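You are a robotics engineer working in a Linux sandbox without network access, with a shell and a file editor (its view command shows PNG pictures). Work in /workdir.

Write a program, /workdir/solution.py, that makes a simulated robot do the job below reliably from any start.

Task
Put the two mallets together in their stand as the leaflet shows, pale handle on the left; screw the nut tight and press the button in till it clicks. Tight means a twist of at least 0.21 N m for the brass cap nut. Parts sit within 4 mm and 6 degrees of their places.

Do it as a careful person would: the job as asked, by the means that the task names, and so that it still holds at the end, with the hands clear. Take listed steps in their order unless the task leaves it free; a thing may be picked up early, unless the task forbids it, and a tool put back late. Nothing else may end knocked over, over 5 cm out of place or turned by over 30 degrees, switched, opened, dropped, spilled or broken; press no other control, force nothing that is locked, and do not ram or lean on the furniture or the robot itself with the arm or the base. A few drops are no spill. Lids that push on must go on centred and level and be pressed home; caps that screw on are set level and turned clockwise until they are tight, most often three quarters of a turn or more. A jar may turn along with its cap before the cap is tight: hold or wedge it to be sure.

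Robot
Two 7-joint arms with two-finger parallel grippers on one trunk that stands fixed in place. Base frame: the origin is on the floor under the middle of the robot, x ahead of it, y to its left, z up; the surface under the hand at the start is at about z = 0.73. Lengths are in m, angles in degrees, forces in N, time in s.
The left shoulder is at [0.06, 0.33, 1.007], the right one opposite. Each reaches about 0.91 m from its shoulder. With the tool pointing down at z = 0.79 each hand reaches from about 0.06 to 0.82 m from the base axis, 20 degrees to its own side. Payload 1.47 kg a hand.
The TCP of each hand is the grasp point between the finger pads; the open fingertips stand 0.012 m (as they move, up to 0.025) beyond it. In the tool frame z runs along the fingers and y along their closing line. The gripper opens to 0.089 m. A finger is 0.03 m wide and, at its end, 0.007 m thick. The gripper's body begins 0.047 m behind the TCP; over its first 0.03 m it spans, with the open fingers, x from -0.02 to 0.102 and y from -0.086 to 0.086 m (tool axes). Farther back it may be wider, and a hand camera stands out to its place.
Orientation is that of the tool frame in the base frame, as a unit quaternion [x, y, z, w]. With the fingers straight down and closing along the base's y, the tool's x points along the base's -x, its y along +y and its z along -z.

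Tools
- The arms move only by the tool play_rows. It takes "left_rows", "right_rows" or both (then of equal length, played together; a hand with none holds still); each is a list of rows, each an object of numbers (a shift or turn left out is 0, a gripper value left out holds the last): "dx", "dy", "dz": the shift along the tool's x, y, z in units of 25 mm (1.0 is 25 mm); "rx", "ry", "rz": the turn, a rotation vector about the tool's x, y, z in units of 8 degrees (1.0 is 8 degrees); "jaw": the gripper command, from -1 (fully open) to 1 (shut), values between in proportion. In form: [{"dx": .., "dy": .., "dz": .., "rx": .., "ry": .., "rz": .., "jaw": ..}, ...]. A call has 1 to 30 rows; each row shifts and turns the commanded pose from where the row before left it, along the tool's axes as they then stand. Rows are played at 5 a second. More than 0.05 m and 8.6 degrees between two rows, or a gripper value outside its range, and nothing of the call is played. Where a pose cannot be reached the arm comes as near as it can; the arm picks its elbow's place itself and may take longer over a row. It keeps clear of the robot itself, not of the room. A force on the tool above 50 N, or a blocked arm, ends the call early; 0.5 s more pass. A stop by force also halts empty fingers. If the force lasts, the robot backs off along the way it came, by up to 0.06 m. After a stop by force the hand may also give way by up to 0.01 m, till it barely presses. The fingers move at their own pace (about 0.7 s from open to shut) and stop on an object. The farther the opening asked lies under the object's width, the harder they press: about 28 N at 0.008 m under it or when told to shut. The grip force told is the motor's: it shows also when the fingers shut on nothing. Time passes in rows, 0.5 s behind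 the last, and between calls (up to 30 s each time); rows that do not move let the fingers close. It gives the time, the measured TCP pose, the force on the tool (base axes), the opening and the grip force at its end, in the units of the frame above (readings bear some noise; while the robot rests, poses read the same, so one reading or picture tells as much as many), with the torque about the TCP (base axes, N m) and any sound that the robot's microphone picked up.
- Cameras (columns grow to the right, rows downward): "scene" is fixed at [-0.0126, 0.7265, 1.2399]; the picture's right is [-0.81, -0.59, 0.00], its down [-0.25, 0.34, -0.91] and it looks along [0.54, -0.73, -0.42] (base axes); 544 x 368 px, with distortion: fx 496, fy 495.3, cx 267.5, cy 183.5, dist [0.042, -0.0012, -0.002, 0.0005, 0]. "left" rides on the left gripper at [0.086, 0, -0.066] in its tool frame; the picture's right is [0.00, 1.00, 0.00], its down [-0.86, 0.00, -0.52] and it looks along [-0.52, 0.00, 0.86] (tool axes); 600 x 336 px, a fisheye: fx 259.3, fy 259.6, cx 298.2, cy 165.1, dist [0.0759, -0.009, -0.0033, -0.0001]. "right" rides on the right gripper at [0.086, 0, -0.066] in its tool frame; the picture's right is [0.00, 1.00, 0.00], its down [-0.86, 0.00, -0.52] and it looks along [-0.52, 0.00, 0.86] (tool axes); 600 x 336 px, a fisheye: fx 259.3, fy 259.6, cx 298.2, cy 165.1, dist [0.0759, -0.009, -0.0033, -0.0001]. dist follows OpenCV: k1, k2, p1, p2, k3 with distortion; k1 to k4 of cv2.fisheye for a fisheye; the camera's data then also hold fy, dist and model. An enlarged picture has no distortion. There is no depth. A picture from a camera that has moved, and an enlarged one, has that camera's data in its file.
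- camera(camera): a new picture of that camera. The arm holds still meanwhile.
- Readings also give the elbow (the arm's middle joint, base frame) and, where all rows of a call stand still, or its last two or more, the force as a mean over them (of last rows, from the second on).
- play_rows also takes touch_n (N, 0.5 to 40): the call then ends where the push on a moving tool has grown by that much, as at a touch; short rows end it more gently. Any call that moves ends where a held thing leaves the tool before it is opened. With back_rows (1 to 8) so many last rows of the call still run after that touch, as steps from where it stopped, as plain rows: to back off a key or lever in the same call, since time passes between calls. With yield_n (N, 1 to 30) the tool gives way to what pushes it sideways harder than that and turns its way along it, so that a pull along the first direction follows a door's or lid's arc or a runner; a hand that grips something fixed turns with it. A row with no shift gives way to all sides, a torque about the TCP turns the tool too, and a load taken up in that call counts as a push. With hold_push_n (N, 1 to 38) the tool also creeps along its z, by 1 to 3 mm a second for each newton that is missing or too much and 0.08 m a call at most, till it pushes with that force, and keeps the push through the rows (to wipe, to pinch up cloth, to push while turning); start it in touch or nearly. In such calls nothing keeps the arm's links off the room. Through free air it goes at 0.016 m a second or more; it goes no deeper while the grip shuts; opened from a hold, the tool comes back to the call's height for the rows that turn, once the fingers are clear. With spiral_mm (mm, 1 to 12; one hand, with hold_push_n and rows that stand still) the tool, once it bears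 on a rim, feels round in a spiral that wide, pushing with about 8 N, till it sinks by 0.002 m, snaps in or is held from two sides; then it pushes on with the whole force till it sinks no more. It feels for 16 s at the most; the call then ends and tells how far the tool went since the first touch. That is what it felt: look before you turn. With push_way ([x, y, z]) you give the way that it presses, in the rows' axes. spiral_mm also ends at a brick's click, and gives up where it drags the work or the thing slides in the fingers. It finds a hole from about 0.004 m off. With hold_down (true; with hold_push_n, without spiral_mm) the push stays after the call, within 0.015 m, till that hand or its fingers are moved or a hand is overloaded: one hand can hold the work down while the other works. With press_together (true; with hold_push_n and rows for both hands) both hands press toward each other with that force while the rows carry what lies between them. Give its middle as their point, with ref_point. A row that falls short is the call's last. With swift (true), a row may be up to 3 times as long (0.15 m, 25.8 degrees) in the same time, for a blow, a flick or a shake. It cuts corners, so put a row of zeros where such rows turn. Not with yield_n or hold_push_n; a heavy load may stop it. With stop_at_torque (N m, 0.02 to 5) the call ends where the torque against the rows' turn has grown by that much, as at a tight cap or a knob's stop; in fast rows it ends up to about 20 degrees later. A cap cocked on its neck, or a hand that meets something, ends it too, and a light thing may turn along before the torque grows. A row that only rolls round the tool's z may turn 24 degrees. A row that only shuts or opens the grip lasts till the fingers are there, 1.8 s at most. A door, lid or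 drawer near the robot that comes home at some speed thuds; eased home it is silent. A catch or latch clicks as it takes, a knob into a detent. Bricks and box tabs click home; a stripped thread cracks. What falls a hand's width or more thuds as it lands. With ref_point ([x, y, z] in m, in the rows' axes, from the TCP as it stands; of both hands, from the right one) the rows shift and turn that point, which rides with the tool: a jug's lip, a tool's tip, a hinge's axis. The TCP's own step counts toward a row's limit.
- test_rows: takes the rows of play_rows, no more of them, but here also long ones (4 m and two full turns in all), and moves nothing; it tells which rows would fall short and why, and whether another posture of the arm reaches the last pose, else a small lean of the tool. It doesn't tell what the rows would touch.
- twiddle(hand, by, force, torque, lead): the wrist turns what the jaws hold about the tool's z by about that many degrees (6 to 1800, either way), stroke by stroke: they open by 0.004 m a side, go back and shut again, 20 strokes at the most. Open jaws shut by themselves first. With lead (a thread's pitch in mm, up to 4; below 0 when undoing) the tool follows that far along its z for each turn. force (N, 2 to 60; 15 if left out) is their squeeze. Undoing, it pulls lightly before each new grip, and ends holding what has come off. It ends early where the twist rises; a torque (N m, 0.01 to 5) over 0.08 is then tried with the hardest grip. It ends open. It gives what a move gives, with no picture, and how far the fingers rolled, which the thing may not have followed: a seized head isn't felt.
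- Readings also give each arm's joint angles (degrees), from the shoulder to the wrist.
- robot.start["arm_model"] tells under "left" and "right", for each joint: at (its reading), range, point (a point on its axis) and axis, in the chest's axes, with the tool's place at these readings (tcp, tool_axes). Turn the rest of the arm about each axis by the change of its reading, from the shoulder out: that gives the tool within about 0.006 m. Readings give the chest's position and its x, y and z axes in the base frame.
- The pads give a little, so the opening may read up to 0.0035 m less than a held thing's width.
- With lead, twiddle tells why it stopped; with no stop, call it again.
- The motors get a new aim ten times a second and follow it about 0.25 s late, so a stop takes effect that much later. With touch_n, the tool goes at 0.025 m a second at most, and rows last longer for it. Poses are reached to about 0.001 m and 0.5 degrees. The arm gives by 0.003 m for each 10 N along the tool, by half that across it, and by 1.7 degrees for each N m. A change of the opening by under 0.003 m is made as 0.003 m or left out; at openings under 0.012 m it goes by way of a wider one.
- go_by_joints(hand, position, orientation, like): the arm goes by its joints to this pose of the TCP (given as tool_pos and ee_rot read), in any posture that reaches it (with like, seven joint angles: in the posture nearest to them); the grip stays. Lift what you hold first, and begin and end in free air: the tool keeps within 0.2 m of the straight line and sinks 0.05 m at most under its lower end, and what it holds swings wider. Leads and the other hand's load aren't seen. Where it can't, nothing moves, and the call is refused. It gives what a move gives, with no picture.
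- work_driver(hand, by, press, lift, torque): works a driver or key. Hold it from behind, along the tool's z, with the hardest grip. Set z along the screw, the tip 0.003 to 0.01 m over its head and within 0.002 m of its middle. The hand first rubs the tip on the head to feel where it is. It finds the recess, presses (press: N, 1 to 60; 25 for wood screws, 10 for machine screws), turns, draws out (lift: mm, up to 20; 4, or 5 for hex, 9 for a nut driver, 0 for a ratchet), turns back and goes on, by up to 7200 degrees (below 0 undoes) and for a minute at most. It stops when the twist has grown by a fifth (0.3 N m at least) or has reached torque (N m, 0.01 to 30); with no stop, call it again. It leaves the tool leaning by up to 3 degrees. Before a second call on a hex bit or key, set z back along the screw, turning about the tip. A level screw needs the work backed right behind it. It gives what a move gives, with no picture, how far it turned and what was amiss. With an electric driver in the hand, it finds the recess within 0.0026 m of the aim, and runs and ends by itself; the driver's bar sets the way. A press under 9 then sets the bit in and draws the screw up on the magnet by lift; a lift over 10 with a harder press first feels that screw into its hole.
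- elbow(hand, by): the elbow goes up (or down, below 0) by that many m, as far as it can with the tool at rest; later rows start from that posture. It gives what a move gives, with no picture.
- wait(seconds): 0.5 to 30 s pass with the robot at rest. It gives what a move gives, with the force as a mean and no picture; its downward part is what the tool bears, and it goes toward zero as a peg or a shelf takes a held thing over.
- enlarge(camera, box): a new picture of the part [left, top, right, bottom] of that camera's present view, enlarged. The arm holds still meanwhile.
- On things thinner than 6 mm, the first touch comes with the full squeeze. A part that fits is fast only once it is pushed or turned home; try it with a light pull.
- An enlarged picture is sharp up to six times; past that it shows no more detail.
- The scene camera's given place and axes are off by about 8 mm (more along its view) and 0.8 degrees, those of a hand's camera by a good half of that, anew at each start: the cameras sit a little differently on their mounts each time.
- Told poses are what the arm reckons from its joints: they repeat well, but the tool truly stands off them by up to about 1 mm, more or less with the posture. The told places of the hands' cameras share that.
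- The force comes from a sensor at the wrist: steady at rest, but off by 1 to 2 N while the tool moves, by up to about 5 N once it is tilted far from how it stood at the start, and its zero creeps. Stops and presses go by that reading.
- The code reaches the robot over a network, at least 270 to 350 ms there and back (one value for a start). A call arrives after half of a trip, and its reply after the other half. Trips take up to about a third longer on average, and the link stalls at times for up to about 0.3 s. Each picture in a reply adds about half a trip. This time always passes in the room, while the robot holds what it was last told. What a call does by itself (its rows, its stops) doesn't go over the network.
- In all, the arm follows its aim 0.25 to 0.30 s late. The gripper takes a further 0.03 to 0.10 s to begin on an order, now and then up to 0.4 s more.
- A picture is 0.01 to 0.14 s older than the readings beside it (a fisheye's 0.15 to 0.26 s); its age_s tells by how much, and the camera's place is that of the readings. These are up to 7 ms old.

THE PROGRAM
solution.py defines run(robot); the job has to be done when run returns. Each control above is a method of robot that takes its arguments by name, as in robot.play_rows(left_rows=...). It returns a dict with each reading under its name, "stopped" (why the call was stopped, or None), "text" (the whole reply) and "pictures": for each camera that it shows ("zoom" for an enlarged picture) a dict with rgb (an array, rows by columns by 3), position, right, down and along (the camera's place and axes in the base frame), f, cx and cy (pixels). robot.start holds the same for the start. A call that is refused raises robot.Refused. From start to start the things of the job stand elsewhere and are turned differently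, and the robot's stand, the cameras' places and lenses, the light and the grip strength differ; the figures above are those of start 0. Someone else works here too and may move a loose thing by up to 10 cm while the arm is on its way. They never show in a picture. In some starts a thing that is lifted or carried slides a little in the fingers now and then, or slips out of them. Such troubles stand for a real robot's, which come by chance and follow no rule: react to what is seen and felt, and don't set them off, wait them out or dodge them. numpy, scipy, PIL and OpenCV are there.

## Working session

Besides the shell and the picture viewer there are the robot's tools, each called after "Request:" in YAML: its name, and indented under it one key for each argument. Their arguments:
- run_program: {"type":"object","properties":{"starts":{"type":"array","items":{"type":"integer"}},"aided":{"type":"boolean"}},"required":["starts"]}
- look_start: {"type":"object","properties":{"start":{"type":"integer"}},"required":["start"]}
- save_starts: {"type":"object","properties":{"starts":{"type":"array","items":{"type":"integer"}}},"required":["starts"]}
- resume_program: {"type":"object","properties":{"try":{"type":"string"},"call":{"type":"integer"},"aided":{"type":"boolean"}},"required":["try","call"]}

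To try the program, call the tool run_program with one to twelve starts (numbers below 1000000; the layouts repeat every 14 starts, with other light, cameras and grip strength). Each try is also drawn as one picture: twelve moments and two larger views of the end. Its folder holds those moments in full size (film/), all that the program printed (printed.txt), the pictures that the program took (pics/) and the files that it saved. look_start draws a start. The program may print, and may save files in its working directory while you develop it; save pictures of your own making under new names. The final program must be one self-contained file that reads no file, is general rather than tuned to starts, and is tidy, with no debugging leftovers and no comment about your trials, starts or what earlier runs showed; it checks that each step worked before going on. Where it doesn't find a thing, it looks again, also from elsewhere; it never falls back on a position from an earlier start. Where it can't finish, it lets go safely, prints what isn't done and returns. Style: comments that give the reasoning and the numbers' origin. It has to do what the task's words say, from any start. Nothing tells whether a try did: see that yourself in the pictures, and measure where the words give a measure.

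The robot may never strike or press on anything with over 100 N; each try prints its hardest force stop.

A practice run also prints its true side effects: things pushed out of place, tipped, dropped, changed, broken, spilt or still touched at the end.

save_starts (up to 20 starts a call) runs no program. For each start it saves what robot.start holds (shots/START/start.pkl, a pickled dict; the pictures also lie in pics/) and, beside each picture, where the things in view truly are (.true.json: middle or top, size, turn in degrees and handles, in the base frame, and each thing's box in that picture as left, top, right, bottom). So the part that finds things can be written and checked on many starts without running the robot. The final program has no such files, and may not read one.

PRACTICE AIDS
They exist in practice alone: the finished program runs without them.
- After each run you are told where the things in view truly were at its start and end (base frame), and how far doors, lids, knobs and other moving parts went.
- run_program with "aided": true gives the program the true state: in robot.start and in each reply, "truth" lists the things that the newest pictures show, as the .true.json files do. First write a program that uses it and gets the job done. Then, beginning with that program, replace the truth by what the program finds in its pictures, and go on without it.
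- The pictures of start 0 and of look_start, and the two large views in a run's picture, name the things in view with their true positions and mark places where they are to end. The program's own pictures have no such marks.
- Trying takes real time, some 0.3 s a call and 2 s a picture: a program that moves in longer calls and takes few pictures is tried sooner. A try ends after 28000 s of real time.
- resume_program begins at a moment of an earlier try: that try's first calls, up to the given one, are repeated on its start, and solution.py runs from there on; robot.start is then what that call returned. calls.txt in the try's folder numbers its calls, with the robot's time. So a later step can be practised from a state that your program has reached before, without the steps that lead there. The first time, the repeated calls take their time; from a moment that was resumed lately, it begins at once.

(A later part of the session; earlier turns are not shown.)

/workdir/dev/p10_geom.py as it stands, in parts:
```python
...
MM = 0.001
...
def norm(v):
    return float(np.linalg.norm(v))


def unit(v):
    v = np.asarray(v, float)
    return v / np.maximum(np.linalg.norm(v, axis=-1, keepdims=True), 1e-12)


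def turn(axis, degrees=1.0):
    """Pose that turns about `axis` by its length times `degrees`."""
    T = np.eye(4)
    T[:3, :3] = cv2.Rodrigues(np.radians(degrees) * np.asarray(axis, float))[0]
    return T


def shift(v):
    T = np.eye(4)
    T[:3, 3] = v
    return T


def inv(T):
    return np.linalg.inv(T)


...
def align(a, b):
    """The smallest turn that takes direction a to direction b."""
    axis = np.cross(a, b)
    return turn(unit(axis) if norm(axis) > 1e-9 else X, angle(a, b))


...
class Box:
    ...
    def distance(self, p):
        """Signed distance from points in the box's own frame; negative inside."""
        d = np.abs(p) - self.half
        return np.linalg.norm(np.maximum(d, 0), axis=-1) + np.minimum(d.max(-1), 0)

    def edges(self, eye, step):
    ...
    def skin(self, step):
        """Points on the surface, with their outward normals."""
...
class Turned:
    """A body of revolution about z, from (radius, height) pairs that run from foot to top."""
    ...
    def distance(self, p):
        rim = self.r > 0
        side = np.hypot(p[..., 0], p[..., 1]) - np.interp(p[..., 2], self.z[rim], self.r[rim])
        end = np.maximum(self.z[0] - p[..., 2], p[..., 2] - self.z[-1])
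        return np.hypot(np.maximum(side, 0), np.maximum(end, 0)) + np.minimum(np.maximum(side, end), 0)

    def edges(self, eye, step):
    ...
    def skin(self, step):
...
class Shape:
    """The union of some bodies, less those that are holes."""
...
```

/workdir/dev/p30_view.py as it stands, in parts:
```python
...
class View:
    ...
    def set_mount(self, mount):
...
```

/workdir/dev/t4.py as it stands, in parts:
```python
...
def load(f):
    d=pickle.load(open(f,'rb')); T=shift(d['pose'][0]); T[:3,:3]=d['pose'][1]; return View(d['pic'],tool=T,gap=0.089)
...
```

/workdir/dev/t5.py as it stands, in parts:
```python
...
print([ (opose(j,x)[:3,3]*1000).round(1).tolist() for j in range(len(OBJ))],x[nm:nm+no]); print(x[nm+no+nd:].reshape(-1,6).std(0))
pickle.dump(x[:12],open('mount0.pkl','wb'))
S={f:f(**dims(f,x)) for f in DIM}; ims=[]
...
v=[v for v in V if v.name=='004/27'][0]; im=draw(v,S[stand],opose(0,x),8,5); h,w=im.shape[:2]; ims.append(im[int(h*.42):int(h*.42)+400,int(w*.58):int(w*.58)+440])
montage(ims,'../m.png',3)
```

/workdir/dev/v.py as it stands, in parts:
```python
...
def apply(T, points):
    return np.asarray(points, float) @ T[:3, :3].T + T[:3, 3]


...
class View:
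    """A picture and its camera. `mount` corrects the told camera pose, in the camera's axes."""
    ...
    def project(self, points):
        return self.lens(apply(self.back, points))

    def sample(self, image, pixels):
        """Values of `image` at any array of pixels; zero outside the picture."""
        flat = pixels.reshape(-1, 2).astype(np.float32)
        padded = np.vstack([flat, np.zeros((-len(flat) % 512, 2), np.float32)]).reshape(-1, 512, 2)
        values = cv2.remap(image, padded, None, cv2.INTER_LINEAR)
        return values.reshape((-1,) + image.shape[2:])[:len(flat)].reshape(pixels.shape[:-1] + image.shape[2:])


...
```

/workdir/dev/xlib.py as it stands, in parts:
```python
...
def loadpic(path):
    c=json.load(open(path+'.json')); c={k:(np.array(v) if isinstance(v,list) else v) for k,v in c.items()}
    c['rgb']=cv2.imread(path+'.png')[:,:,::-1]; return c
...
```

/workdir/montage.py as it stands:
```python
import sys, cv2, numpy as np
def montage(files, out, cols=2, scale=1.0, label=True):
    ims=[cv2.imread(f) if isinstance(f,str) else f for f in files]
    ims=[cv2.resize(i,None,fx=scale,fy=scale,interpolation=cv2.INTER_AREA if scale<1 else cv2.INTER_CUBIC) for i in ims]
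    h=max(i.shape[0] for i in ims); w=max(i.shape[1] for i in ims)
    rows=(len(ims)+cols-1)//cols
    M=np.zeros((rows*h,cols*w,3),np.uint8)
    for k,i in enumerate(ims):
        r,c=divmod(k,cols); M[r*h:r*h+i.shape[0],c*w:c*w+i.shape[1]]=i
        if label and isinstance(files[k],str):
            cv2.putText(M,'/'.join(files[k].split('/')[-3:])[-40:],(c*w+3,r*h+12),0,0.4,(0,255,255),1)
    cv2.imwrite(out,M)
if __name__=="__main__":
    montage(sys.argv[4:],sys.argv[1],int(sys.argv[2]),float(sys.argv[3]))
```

View /workdir/m.png

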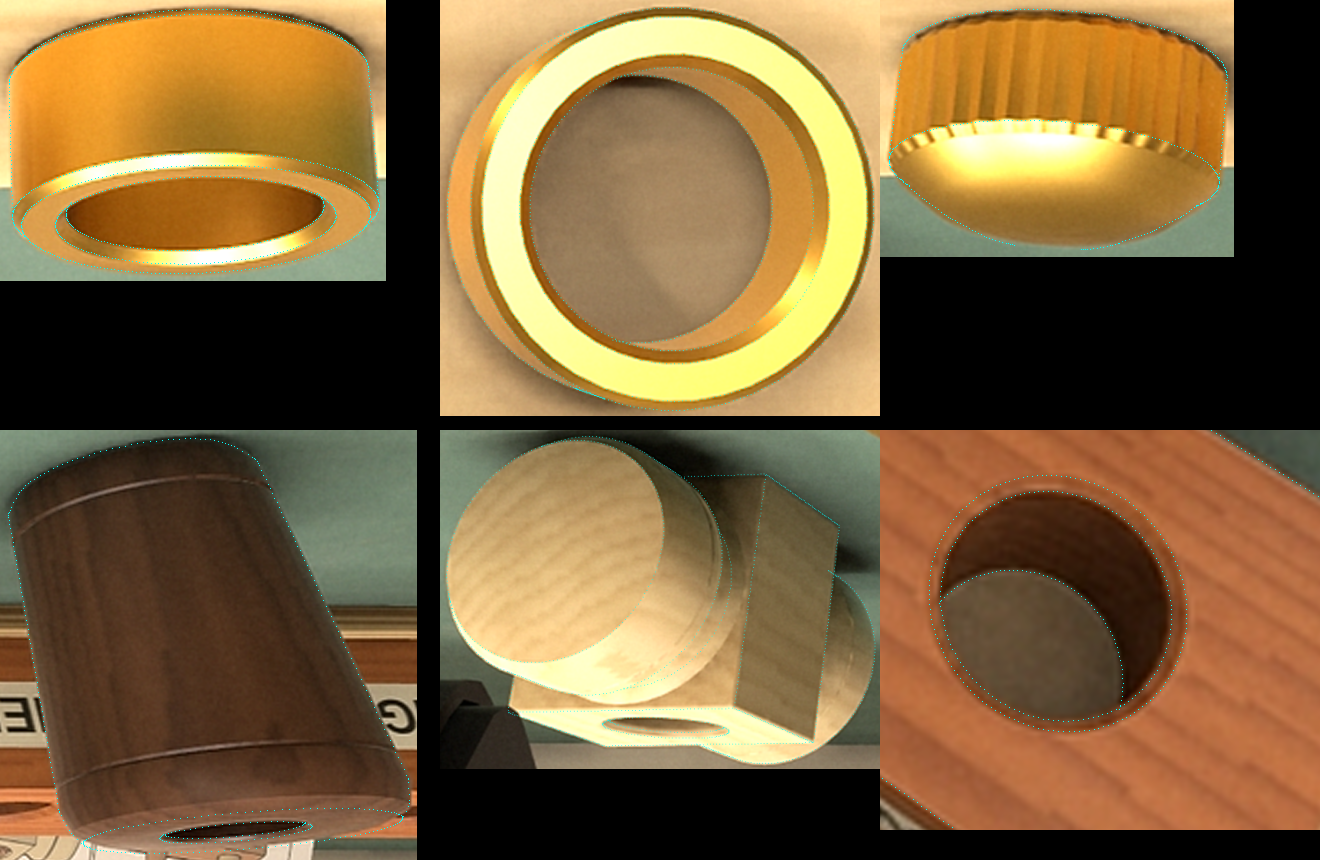

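```bash
cd /workdir/dev; cat > c1.py <<'EOF'
from v import *
import xlib,pickle,glob
np.set_printoptions(precision=2,suppress=True,linewidth=170)
st=pickle.load(open('../shots/0/start.pkl','rb')); print(st['arm_model']['left']['range'],st['arm_model']['right']['range']); print({k:v for k,v in st['pictures']['left'].items() if k!='rgb'})
g=np.stack(np.meshgrid(np.arange(.42,.72,.004),np.arange(-.45,.5,.004),[.73]),-1).reshape(-1,3)
def tab(v):
    u=v.project(g); ok=(v.sample(v.free,u)>.99)&(apply(v.back,g)[:,2]>0); c=v.sample(v.smooth,u)[ok]+4
    if len(c)<200: return None
    ch=np.log(c[:,[0,2]]/c[:,[1]]); keep=(c.sum(1)>100)&(ch[:,0]<-0.03)
    return np.median(c[keep],0)-4,np.median(ch[keep],0),ch[keep].std(0),keep.mean(),np.percentile(c[keep][:,1],[5,95])
for s in range(0,28,2):
    st=pickle.load(open(f'../shots/{s}/start.pkl','rb')); print(s,*[ '%s %s %.2f|'%(t[0].round(),t[1],t[3]) for t in [tab(View(st['pictures'][c])) for c in('left','right','scene')]])
for f in sorted(glob.glob('../runs/004_start0/pics/*.png'))[:22]:
    print(f[-13:],tab(View(xlib.loadpic(f[:-4]))))
EOF
python3 c1.py 2>&1 | cut -c1-900; cat ../runs/012_start0/pics/198_zoom.json; ls ../runs/006_start0
```

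```text
[[-175.0, 175.0], [-116.0, 118.0], [-175.0, 175.0], [-3.0, 181.0], [-175.0, 175.0], [-95.0, 178.0], [-175.0, 175.0]] [[-175.0, 175.0], [-116.0, 118.0], [-175.0, 175.0], [-3.0, 181.0], [-175.0, 175.0], [-95.0, 178.0], [-175.0, 175.0]]
{'position': array([0.35, 0.15, 1.09]), 'right': array([0., 1., 0.]), 'down': array([ 0.86, -0.  ,  0.52]), 'along': array([ 0.52,  0.  , -0.86]), 'f': 259.3, 'cx': 298.2, 'cy': 165.1, 'fy': 259.6, 'dist': array([ 0.08, -0.01, -0.  , -0.  ]), 'model': 'fisheye', 'age_s': 0.241}
0 [75. 88. 74.] [-0.15 -0.16] 0.67| [ 88. 101.  85.] [-0.13 -0.17] 0.64| [78. 89. 77.] [-0.13 -0.14] 0.64|
2 [107. 129. 109.] [-0.18 -0.17] 0.72| [ 94. 113.  92.] [-0.17 -0.19] 0.66| [ 95. 116.  96.] [-0.19 -0.18] 0.68|
4 [110. 136. 117.] [-0.19 -0.14] 0.68| [108. 120.  96.] [-0.1  -0.21] 0.68| [ 97. 112.  94.] [-0.14 -0.17] 0.65|
6 [114. 130. 103.] [-0.12 -0.22] 0.62| [ 95. 111.  89.] [-0.15 -0.21] 0.62| [ 95. 107.  85.] [-0.12 -0.23] 0.55|
8 [105. 120. 100.] [-0.13 -0.18] 0.62| [ 87. 107.  91.] [-0.19 -0.15] 0.67| [75. 89. 74.] [-0.16 -0.18] 0.55|
10 [ 94. 108.  89.] [-0.14 -0.19] 0.60| [77. 87. 71.] [-0.12 -0.2 ] 0.58| [ 98. 111.  89.] [-0.11 -0.21] 0.49|
12 [121. 130. 104.] [-0.07 -0.22] 0.51| [104. 120.  98.] [-0.13 -0.19] 0.56| [ 91. 102.  83.] [-0.1  -0.21] 0.45|
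14 [107. 125. 108.] [-0.14 -0.14] 0.67| [101. 117.  98.] [-0.13 -0.17] 0.62| [ 99. 118. 104.] [-0.17 -0.12] 0.59|
16 [101. 117.  95.] [-0.13 -0.2 ] 0.66| [ 98. 113.  92.] [-0.14 -0.2 ] 0.66| [84. 99. 82.] [-0.15 -0.18] 0.57|
18 [83. 94. 75.] [-0.11 -0.22] 0.70| [ 82. 102.  86.] [-0.21 -0.17] 0.66| [80. 91. 72.] [-0.11 -0.22] 0.54|
20 [84. 99. 81.] [-0.15 -0.19] 0.62| [84. 98. 80.] [-0.14 -0.2 ] 0.61| [76. 87. 71.] [-0.13 -0.19] 0.55|
22 [101. 116.  93.] [-0.12 -0.21] 0.63| [ 93. 106.  86.] [-0.12 -0.2 ] 0.60| [107. 119.  96.] [-0.09 -0.21] 0.55|
24 [ 94. 107.  86.] [-0.13 -0.21] 0.60| [78. 93. 77.] [-0.16 -0.17] 0.60| [61. 69. 53.] [-0.11 -0.25] 0.44|
26 [ 99. 114.  92.] [-0.13 -0.2 ] 0.57| [ 98. 115.  92.] [-0.15 -0.22] 0.61| [ 89. 103.  82.] [-0.14 -0.23] 0.52|
/000_left.png (array([74.88, 88.21, 74.48], dtype=float32), array([-0.15, -0.16], dtype=float32), array([0.02, 0.02], dtype=float32), np.float64(0.6656371090020778), array([ 60.86, 114.96]))
000_right.png (array([ 87.63, 101.01,  84.52], dtype=float32), array([-0.13, -0.17], dtype=float32), array([0.02, 0.02], dtype=float32), np.float64(0.6435294117647059), array([ 71.32, 131.14]))
000_scene.png (array([77.93, 89.17, 77.08], dtype=float32), array([-0.13, -0.14], dtype=float32), array([0.02, 0.02], dtype=float32), np.float64(0.6439058092002994), array([ 61.36, 114.95]))
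/002_left.png (array([73.34, 85.54, 72.57], dtype=float32), array([-0.15, -0.16], dtype=float32), array([0.02, 0.02], dtype=float32), np.float64(0.663826212193951), array([ 53.57, 110.76]))
/003_zoom.png (array([60.17, 70.58, 59.62], dtype=float32), array([-0.15, -0.16], dtype=float32), array([0.02, 0.02], dtype=float32), np.float64(0.6332878919320858), array([45.91, 88.48]))
/005_left.png (array([69.99, 82.11, 69.62], dtype=float32), array([-0.15, -0.16], dtype=float32), array([0.02, 0.02], dtype=float32), np.float64(0.60751269035533), array([ 54.65, 102.67]))
/007_zoom.png (array([64.42, 75.5 , 64.  ], dtype=float32), array([-0.15, -0.16], dtype=float32), array([0.02, 0.02], dtype=float32), np.float64(0.5787191874148396), array([50.31, 92.23]))
/009_left.png (array([75.17, 87.76, 74.6 ], dtype=float32), array([-0.15, -0.16], dtype=float32), array([0.02, 0.02], dtype=float32), np.float64(0.6364093854186325), array([ 62.94, 114.75]))
/010_zoom.png (array([54.6 , 64.09, 53.82], dtype=float32), array([-0.15, -0.16], dtype=float32), array([0.02, 0.02], dtype=float32), np.float64(0.5452383931923414), array([50.19, 85.54]))
/013_left.png (array([71.37, 83.16, 70.66], dtype=float32), array([-0.15, -0.16], dtype=float32), array([0.02, 0.02], dtype=float32), np.float64(0.6619119878603945), array([ 55.51, 111.29]))
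/014_zoom.png (array([53.95, 63.29, 53.17], dtype=float32), array([-0.15, -0.16], dtype=float32), array([0.02, 0.02], dtype=float32), np.float64(0.5916656392553322), array([47.25, 89.64]))
018_right.png (array([73.72, 84.18, 69.92], dtype=float32), array([-0.13, -0.17], dtype=float32), array([0.02, 0.02], dtype=float32), np.float64(0.6361250820030614), array([ 60.8 , 113.77]))
/019_zoom.png (array([78.73, 88.93, 74.23], dtype=float32), array([-0.13, -0.17], dtype=float32), array([0.02, 0.02], dtype=float32), np.float64(0.6454209996645421), array([ 61.58, 114.66]))
022_right.png (array([75.6 , 86.16, 71.83], dtype=float32), array([-0.13, -0.17], dtype=float32), array([0.02, 0.02], dtype=float32), np.float64(0.606423982869379), array([ 63.19, 117.53]))
/023_zoom.png (array([65.52, 74.54, 61.48], dtype=float32), array([-0.13, -0.18], dtype=float32), array([0.02, 0.02], dtype=float32), np.float64(0.5974943052391799), array([ 59.05, 104.25]))
025_right.png (array([75.03, 85.23, 70.51], dtype=float32), array([-0.13, -0.18], dtype=float32), array([0.02, 0.02], dtype=float32), np.float64(0.5283685097504213), array([ 70.1 , 118.04]))
/027_zoom.png (array([60.64, 69.19, 56.92], dtype=float32), array([-0.13, -0.18], dtype=float32), array([0.02, 0.02], dtype=float32), np.float64(0.5312464428002277), array([55.57, 90.93]))
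029_right.png (array([71.93, 81.88, 67.58], dtype=float32), array([-0.12, -0.17], dtype=float32), array([0.02, 0.02], dtype=float32), np.float64(0.5574538856970064), array([ 65.1 , 117.57]))
/030_zoom.png (array([69.2 , 78.32, 64.83], dtype=float32), array([-0.12, -0.17], dtype=float32), array([0.02, 0.01], dtype=float32), np.float64(0.5759478386863076), array([ 59.97, 107.04]))
035_right.png (array([85.75, 98.4 , 82.97], dtype=float32), array([-0.13, -0.17], dtype=float32), array([0.02, 0.02], dtype=float32), np.float64(0.617190110257267), array([ 70.93, 127.39]))
{"position": [0.6242, 0.0743, 1.0873], "right": [1.0, 0.0067, -0.0023], "down": [0.007, -0.9619, 0.2732], "along": [-0.0004, -0.2732, -0.962], "f": 729.2, "cx": 297.3, "cy": 233.2, "age_s": 0.229}calls.txt
f0.0.pkl
f0.03.pkl
f0.055.pkl
f0.089.pkl
film
film.png
g0_0.03.pkl
g0_0.089.pkl
g1_0.0.pkl
g1_0.03.pkl
g1_0.055.pkl
g1_0.089.pkl
log.pkl
pics
printed.txt
solution.py
w0.pkl
w1.pkl
```

```bash
cd /workdir/dev; cat > p20_models.py <<'EOF'


# ---------------------------------------------------------------------------
# The kit and the hand. Sizes are in mm, measured in enlarged pictures.
# ---------------------------------------------------------------------------
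TABLE = 0.73            # given height of the surface
HOLE_FLOOR, STAND_TOP, HOLE_SPACING = 8 * MM, 50 * MM, 120 * MM
BLOCK_TOP = 20 * MM
SHOULDER = 120 * MM     # of a handle, above its butt: the ferrule's seat


def bore(radius, foot, top, chamfer, frame=np.eye(4)):
    """A hole from `foot` to `top`, with a chamfered mouth."""
    return Turned([(0, foot), (radius, foot), (radius, top - chamfer), (radius + chamfer, top),
                   (radius + chamfer, top + 1), (0, top + 1)], frame=frame, hole=True)


def handle(length, stuff):
    return Turned([(0, 0), (11, 0), (15.2, 2.1), (16, 5.6), (16, 48), (15.4, 60), (13.7, 72), (12.4, 82), (12.1, 89),
                   (12.6, 96), (13.9, 103.5), (16, 109.5), (16, 120), (11, 120), (11, length - 0.8),
                   (10.2, length), (0, length)], stuff)


def cheek(side):
    """One of the cross head's two round ends."""
    return Turned([(0, 19.8), (19, 19.8), (17.4, 23.5), (22.4, 32.5), (22.4, 49.2), (20.5, 53.1), (0, 53.1)],
                  "pale", shift(23 * MM * Z) @ turn(Y, 90 * side))


STAND = Shape(Box((-35, -105, 7.6), (35, 105, 50), "brown"), Box((-39.8, -129.7, 0), (39.8, 129.7, 7.6), "pale"),
              *[bore(16.5, 7.6, 50, 1.8, shift(side * HOLE_SPACING / 2 * Y)) for side in (1, -1)])
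# The leaflet's origin is the middle of its lower edge; it leans back along x, on a strut.
LEAFLET = Shape(Box((0, -210, 0), (25, 210, 297), "card", turn(Y, 27)))
BLOCK = Shape(Box((-95, -30, 0), (95, 30, 20), "pale"))
CRADLE = Shape(Box((-50, -59, 0), (50, 59, 22), "black"))
PALE_HANDLE = Shape(handle(208, "pale"), Turned([(0, 208), (3.9, 208), (3.9, 218), (0, 218)]))
BROWN_HANDLE = Shape(handle(180, "brown"), bore(5.2, 165, 180, 0.8))
FERRULE = Shape(Turned([(0, 0), (15.2, 0), (16, 0.8), (16, 13.2), (15.2, 14), (0, 14)], "brass"), bore(11.2, -1, 14, 1))
DARK_HEAD = Shape(Turned([(0, 0), (20.8, 0), (22.8, 3), (27.5, 68.4), (26.5, 73), (20, 74.3), (12, 75), (0, 75)], "dark"),
                  bore(11.2, -1, 75, 0.8))
CROSS_HEAD = Shape(Box((-19.8, -23, 0), (19.8, 23, 46), "pale"), cheek(1), cheek(-1), bore(11.2, -1, 46, 0.8))
NUT = Shape(Turned([(0, 0), (15, 0), (15, 10.5), (12.7, 12.3), (10.5, 13.9), (7.5, 15.5), (3.7, 16.7), (0, 17.1)], "brass"))
BUTTON = Shape(Turned([(0, 0), (4.9, 0), (4.9, 13), (13.9, 13), (13.9, 21.3), (13.2, 22.8), (11.4, 24), (6.9, 24.7), (0, 25)],
                      "dark"))

FULL_GAP = 0.089
PAD = 16 * MM           # half the width of a finger


def fingertip(gap):
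    """How far the tips stand beyond the TCP: they swing on 54.6 mm links, farthest out at a gap of 17 mm."""
    return 25.5 * MM - 54.6 * MM + np.sqrt((54.6 * MM) ** 2 - (gap / 2 - 8.5 * MM) ** 2)


def finger_bodies(gap):
    """Each finger's tip, pad, outer link and inner link, in the tool frame."""
    h, tip = gap / 2 / MM, fingertip(gap) / MM
    swing = -np.degrees(np.arcsin((h - 8.5) / 54.6))
    bodies = []
    for side in (np.eye(4), turn(Z, 180)):
        link = side @ shift(np.array([0, h + 10, tip - 46]) * MM) @ turn(X, swing)
        bodies += [Box((-16, h, tip - 9), (16, h + 7, tip), frame=side),
                   Box((-16, h, tip - 46), (16, h + 14, tip - 9), frame=side),
                   Box((-16, -8, -55), (16, 8, 6), frame=link),
                   Box((-14, h + 10, -80), (14, 52 + 0.76 * h, tip - 62), frame=side)]
    return bodies


def palm_bodies():
    """The gripper's body, its flange, its plug box, the hand camera and the camera's bracket."""
    return [Box((-22, -50, -100), (22, 50, -46)), Box((-38, -50, -185), (38, 50, -100)),
            Box((-58, -20, -120), (-22, 20, -82)), Box((74, -18, -102), (110, 18, -66)),
            Box((30, -12, -135), (92, 12, -95))]
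EOF
cat > g1.py <<'EOF'
import pickle,sys; sys.path.insert(0,'..')
exec(open('p10_geom.py').read()); exec(open('p20_models.py').read()); gripper_bodies=finger_bodies; exec(open('p30_view.py').read())
from montage import montage
from scipy.spatial.transform import Rotation as Rot
ims=[]
for n,g in (('g0_0.03',.03),('g0_0.089',.089),('g1_0.0',0),('g1_0.03',.03),('g1_0.055',.055),('g1_0.089',.089)):
    d=pickle.load(open(f'../runs/006_start0/{n}.pkl','rb')); m=pickle.load(open('mount0.pkl','rb'))
    T=np.eye(4); T[:3,3],T[:3,:3]=d['pose']; v=View(d['pic']); 
    print(v.eye,T[:3,3])
    a=m[6:] if v.eye[1]<T[1,3] else m[:6]
    v.set_mount(shift(a[:3]*MM)@turn(a[3:]))
    im=np.clip(255*(v.rgb[:,:,::-1]/255)**.6,0,255).astype(np.uint8).copy()
    for b in finger_bodies(g)+palm_bodies():
        for p,t in b.edges(apply(inv(T@b.frame),v.eye),.002):
            for u in v.project(apply(T@b.frame,p)): cv2.circle(im,(int(u[0]),int(u[1])),1,(255,255,0),-1)
    ims.append(cv2.resize(im,None,fx=.7,fy=.7,interpolation=cv2.INTER_AREA))
montage(ims,'../m.png',3)
EOF
python3 g1.py; grep -n "g0_\|g%d" ../runs/006_start0/solution.py
```

```text
[-0.0126  0.7265  1.2399] [0.4501 0.25   0.9198]
[-0.0126  0.7265  1.2399] [0.4501 0.25   0.9198]
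[-0.0126  0.7265  1.2399] [0.4498 0.2501 0.9196]
[-0.0126  0.7265  1.2399] [0.4498 0.2501 0.9196]
[-0.0126  0.7265  1.2399] [0.4498 0.2501 0.9196]
[-0.0126  0.7265  1.2399] [0.4498 0.2501 0.9196]
```

View /workdir/m.png

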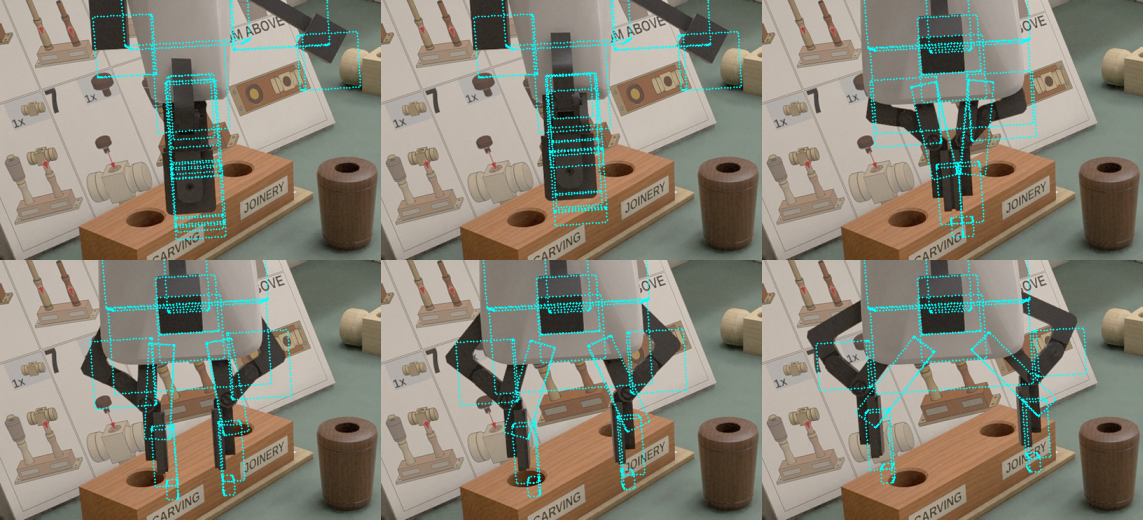

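```bash
cd /workdir/dev; python3 - <<'EOF'
s=open('p20_models.py').read()
a=s.index('def finger_bodies'); b=s.index('def palm_bodies')
s=s[:a]+'''def finger_bodies(gap):
    """Each finger's tip, its pad and its three links, in the tool frame."""
    h, tip = gap / 2 / MM, fingertip(gap) / MM
    knuckle, elbow = np.array([0, h + 9, tip - 44]), np.array([0, 45 + 0.74 * h, -38 - 0.93 * h])
    links = ((knuckle, elbow, 16), (elbow, np.array([0, 35, -85]), 8), (knuckle, np.array([0, 15, -66]), 14))
    bodies = []
    for side in (np.eye(4), turn(Z, 180)):
        bodies += [Box((-16, h, tip - 9), (16, h + 7, tip), frame=side),
                   Box((-16, h, tip - 46), (16, h + 14, tip - 9), frame=side)]
        bodies += [Box((-width, -8, -5), (width, 8, norm(b - a) + 5), frame=side @ shift(a * MM) @ align(Z, b - a))
                   for a, b, width in links]
    return bodies


'''+s[b:]
open('p20_models.py','w').write(s)
EOF
cat > g1.py <<'EOF'
import pickle,sys; sys.path.insert(0,'..')
exec(open('p10_geom.py').read()); exec(open('p20_models.py').read()); gripper_bodies=lambda g: finger_bodies(g)+palm_bodies()[:1]; exec(open('p30_view.py').read())
from montage import montage
ims=[]
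for n,g,h in (('006_start0/f0.0',0,0),('006_start0/f0.03',.03,0),('006_start0/f0.089',.089,0),('008_start0/heldh_z',.022,0),('012_start0/held_b',.0276,1),('012_start0/held_c',.046,1)):
    d=pickle.load(open(f'../runs/{n}.pkl','rb')); m=pickle.load(open('mount0.pkl','rb'))
    T=np.eye(4); T[:3,3],T[:3,:3]=d['pose']; a=m[6*h:6*h+6]; v=View(d['pic'],shift(a[:3]*MM)@turn(a[3:]),T,g)
    im=np.clip(255*(v.rgb[:,:,::-1]/255)**.5,0,255).astype(np.uint8).copy()
    cs,_=cv2.findContours((v.free<.5).astype(np.uint8),cv2.RETR_LIST,cv2.CHAIN_APPROX_NONE); cv2.drawContours(im,cs,-1,(255,255,0),1)
    ims.append(cv2.resize(im,None,fx=.7,fy=.7,interpolation=cv2.INTER_AREA))
montage(ims,'../m.png',3)
EOF
python3 g1.py
```

```text
(no output)
```

View /workdir/m.png

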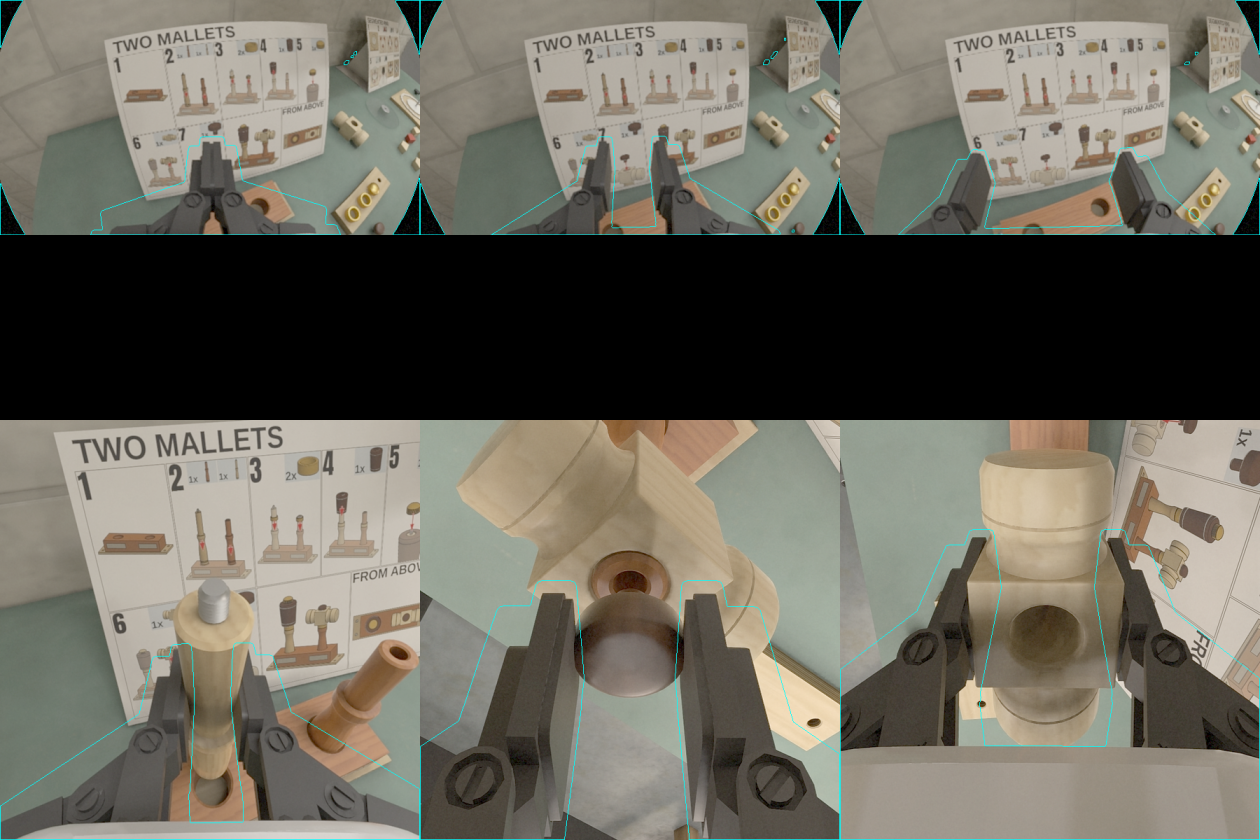

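```bash
cd /workdir/dev; cat > c2.py <<'EOF'
import pickle,sys,glob,xlib; sys.path.insert(0,'..')
exec(open('p10_geom.py').read()); exec(open('p20_models.py').read()); gripper_bodies=lambda g: finger_bodies(g)+palm_bodies()[:1]; exec(open('p30_view.py').read())
np.set_printoptions(precision=2,suppress=True,linewidth=170)
up=lambda x,y,z,a: shift([x,y,z])@turn(Z,a)
lie=lambda x,y,L: up(x,y,.7575,-26)@shift(-X*L/2)@turn(Y,90)
OBJ=dict(stand=(STAND,up(.625,.069,.73,0)),pale=(PALE_HANDLE,lie(.548,.295,.218)),brown=(BROWN_HANDLE,lie(.562,.366,.18)),f1=(FERRULE,up(.52,-.163,.75,0)),f2=(FERRULE,up(.525,-.213,.75,0)),nut=(NUT,up(.529,-.26,.75,0)),
 button=(BUTTON,up(.452,-.213,.73,0)),head=(DARK_HEAD,up(.509,-.011,.73,0)),cross=(CROSS_HEAD,up(.691,-.347,.73,7)),block=(BLOCK,up(.527,-.235,.73,-85)),cradle=(CRADLE,up(.528,.344,.73,-26)),leaf=(LEAFLET,up(.696,-.011,.73,-6)))
CAM=np.eye(4); CAM[:3,:3]=np.array([[0,1,0],[-.855,0,-.518],[-.518,0,.855]]).T; CAM[:3,3]=[.086,0,-.066]
m=pickle.load(open('mount0.pkl','rb')); D={}
g=np.stack(np.meshgrid(np.arange(.42,.72,.004),np.arange(-.45,.5,.004),[.73]),-1).reshape(-1,3)
for f in sorted(glob.glob('../runs/004_start0/pics/*[mtf].png')):
    n=int(f.split('/')[-1][:3]); h=0 if n<18 else 1
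    if n==0: continue
    v=View(xlib.loadpic(f[:-4])); v.tool=v.told@inv(CAM); v.gap=.089; a=m[6*h:6*h+6]; v.set_mount(shift(a[:3]*MM)@turn(a[3:]))
    u=v.project(g); c=v.sample(v.smooth,u)[(v.sample(v.free,u)>.99)]+4; ch=np.log(c[:,0]/c[:,1]); ref=np.median(c[(ch<-.05)&(c.sum(1)>100)],0)
    L=np.log((v.smooth+4)/ref); F=np.dstack([L[...,0]-L[...,1],L[...,2]-L[...,1],L.mean(2)]).astype(np.float32)
    D.setdefault('table',[]).append(v.sample(F,u)[(v.sample(v.free,u)>.99)][(ch<-.05)&(c.sum(1)>100)])
    for k,(S,T) in OBJ.items():
        p,nn,st=S.skin(S.radius/12); p=apply(T,p); nn=nn@T[:3,:3].T; ok=((nn*unit(v.eye-p)).sum(1)>.4)&(st==S.bodies[0].stuff); p=p[ok]
        ray=p+np.linspace(.003,.15,40)[:,None,None]*unit(v.eye-p)
        for S2,T2 in OBJ.values(): p_ok=S2.distance(apply(inv(T2),ray)).min(0)>(0 if S2 is S else .002); p=p[p_ok]; ray=ray[:,p_ok]
        if len(p): u=v.project(p); D.setdefault(k,[]).append(v.sample(F,u)[(v.sample(v.free,u)>.99)&(apply(v.back,p)[:,2]>.05)])
im=np.full((500,1200,3),255,np.uint8); cols=[(0,160,0),(0,0,255),(0,200,255),(255,0,255),(255,128,0),(255,0,0),(128,0,0),(0,0,0),(90,90,90),(0,255,200),(0,128,128),(200,200,200),(255,200,255)]
for (k,d),c in zip(D.items(),cols):
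    d=np.vstack(d); print(k,len(d),np.percentile(d,[10,50,90],axis=0).T.tolist().__repr__() and np.percentile(d,[10,50,90],axis=0).T.ravel())
    for a,b,l in d[np.random.permutation(len(d))[:400]]:
        cv2.circle(im,(int(100+a*450),int(80-b*280)),1,c,-1); cv2.circle(im,(int(700+a*450),int(200-l*130)),1,c,-1)
    cv2.putText(im,k,(5,250+18*list(D).index(k)),0,.5,c)
cv2.imwrite('../m.png',im)
EOF
python3 c2.py
```

```text
table 110300 [-0.02 -0.    0.02 -0.03 -0.    0.02 -0.35 -0.    0.2 ]
stand 1542 [ 0.61  0.65  0.68 -0.4  -0.33 -0.27 -0.16  0.05  0.23]
pale 678 [ 0.35  0.37  0.39 -0.3  -0.26 -0.22  0.02  0.3   0.57]
brown 769 [ 0.56  0.64  0.69 -0.49 -0.36 -0.24 -0.61 -0.2   0.13]
f1 1967 [ 0.25  0.37  0.53 -1.11 -0.49 -0.33 -0.5   0.19  0.68]
f2 1989 [ 0.23  0.38  0.57 -1.17 -0.53 -0.32 -0.43  0.22  0.62]
nut 2578 [ 0.29  0.42  0.55 -1.04 -0.68 -0.42 -0.39  0.09  0.71]
button 2082 [ 0.17  0.36  0.45 -0.2  -0.05  0.02 -1.27 -0.29 -0.  ]
head 1588 [ 0.34  0.42  0.52 -0.23 -0.06  0.04 -0.88 -0.28  0.04]
cross 1522 [ 0.23  0.28  0.31 -0.28 -0.19 -0.1  -0.44  0.16  0.74]
block 493 [ 0.3   0.32  0.36 -0.41 -0.19 -0.16 -0.8   0.49  0.62]
cradle 879 [ 0.22  0.25  0.43 -0.27  0.03  0.07 -1.56 -1.05 -0.75]
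leaf 2561 [ 0.21  0.22  0.37 -0.11  0.05  0.07 -0.    0.58  0.79]
```

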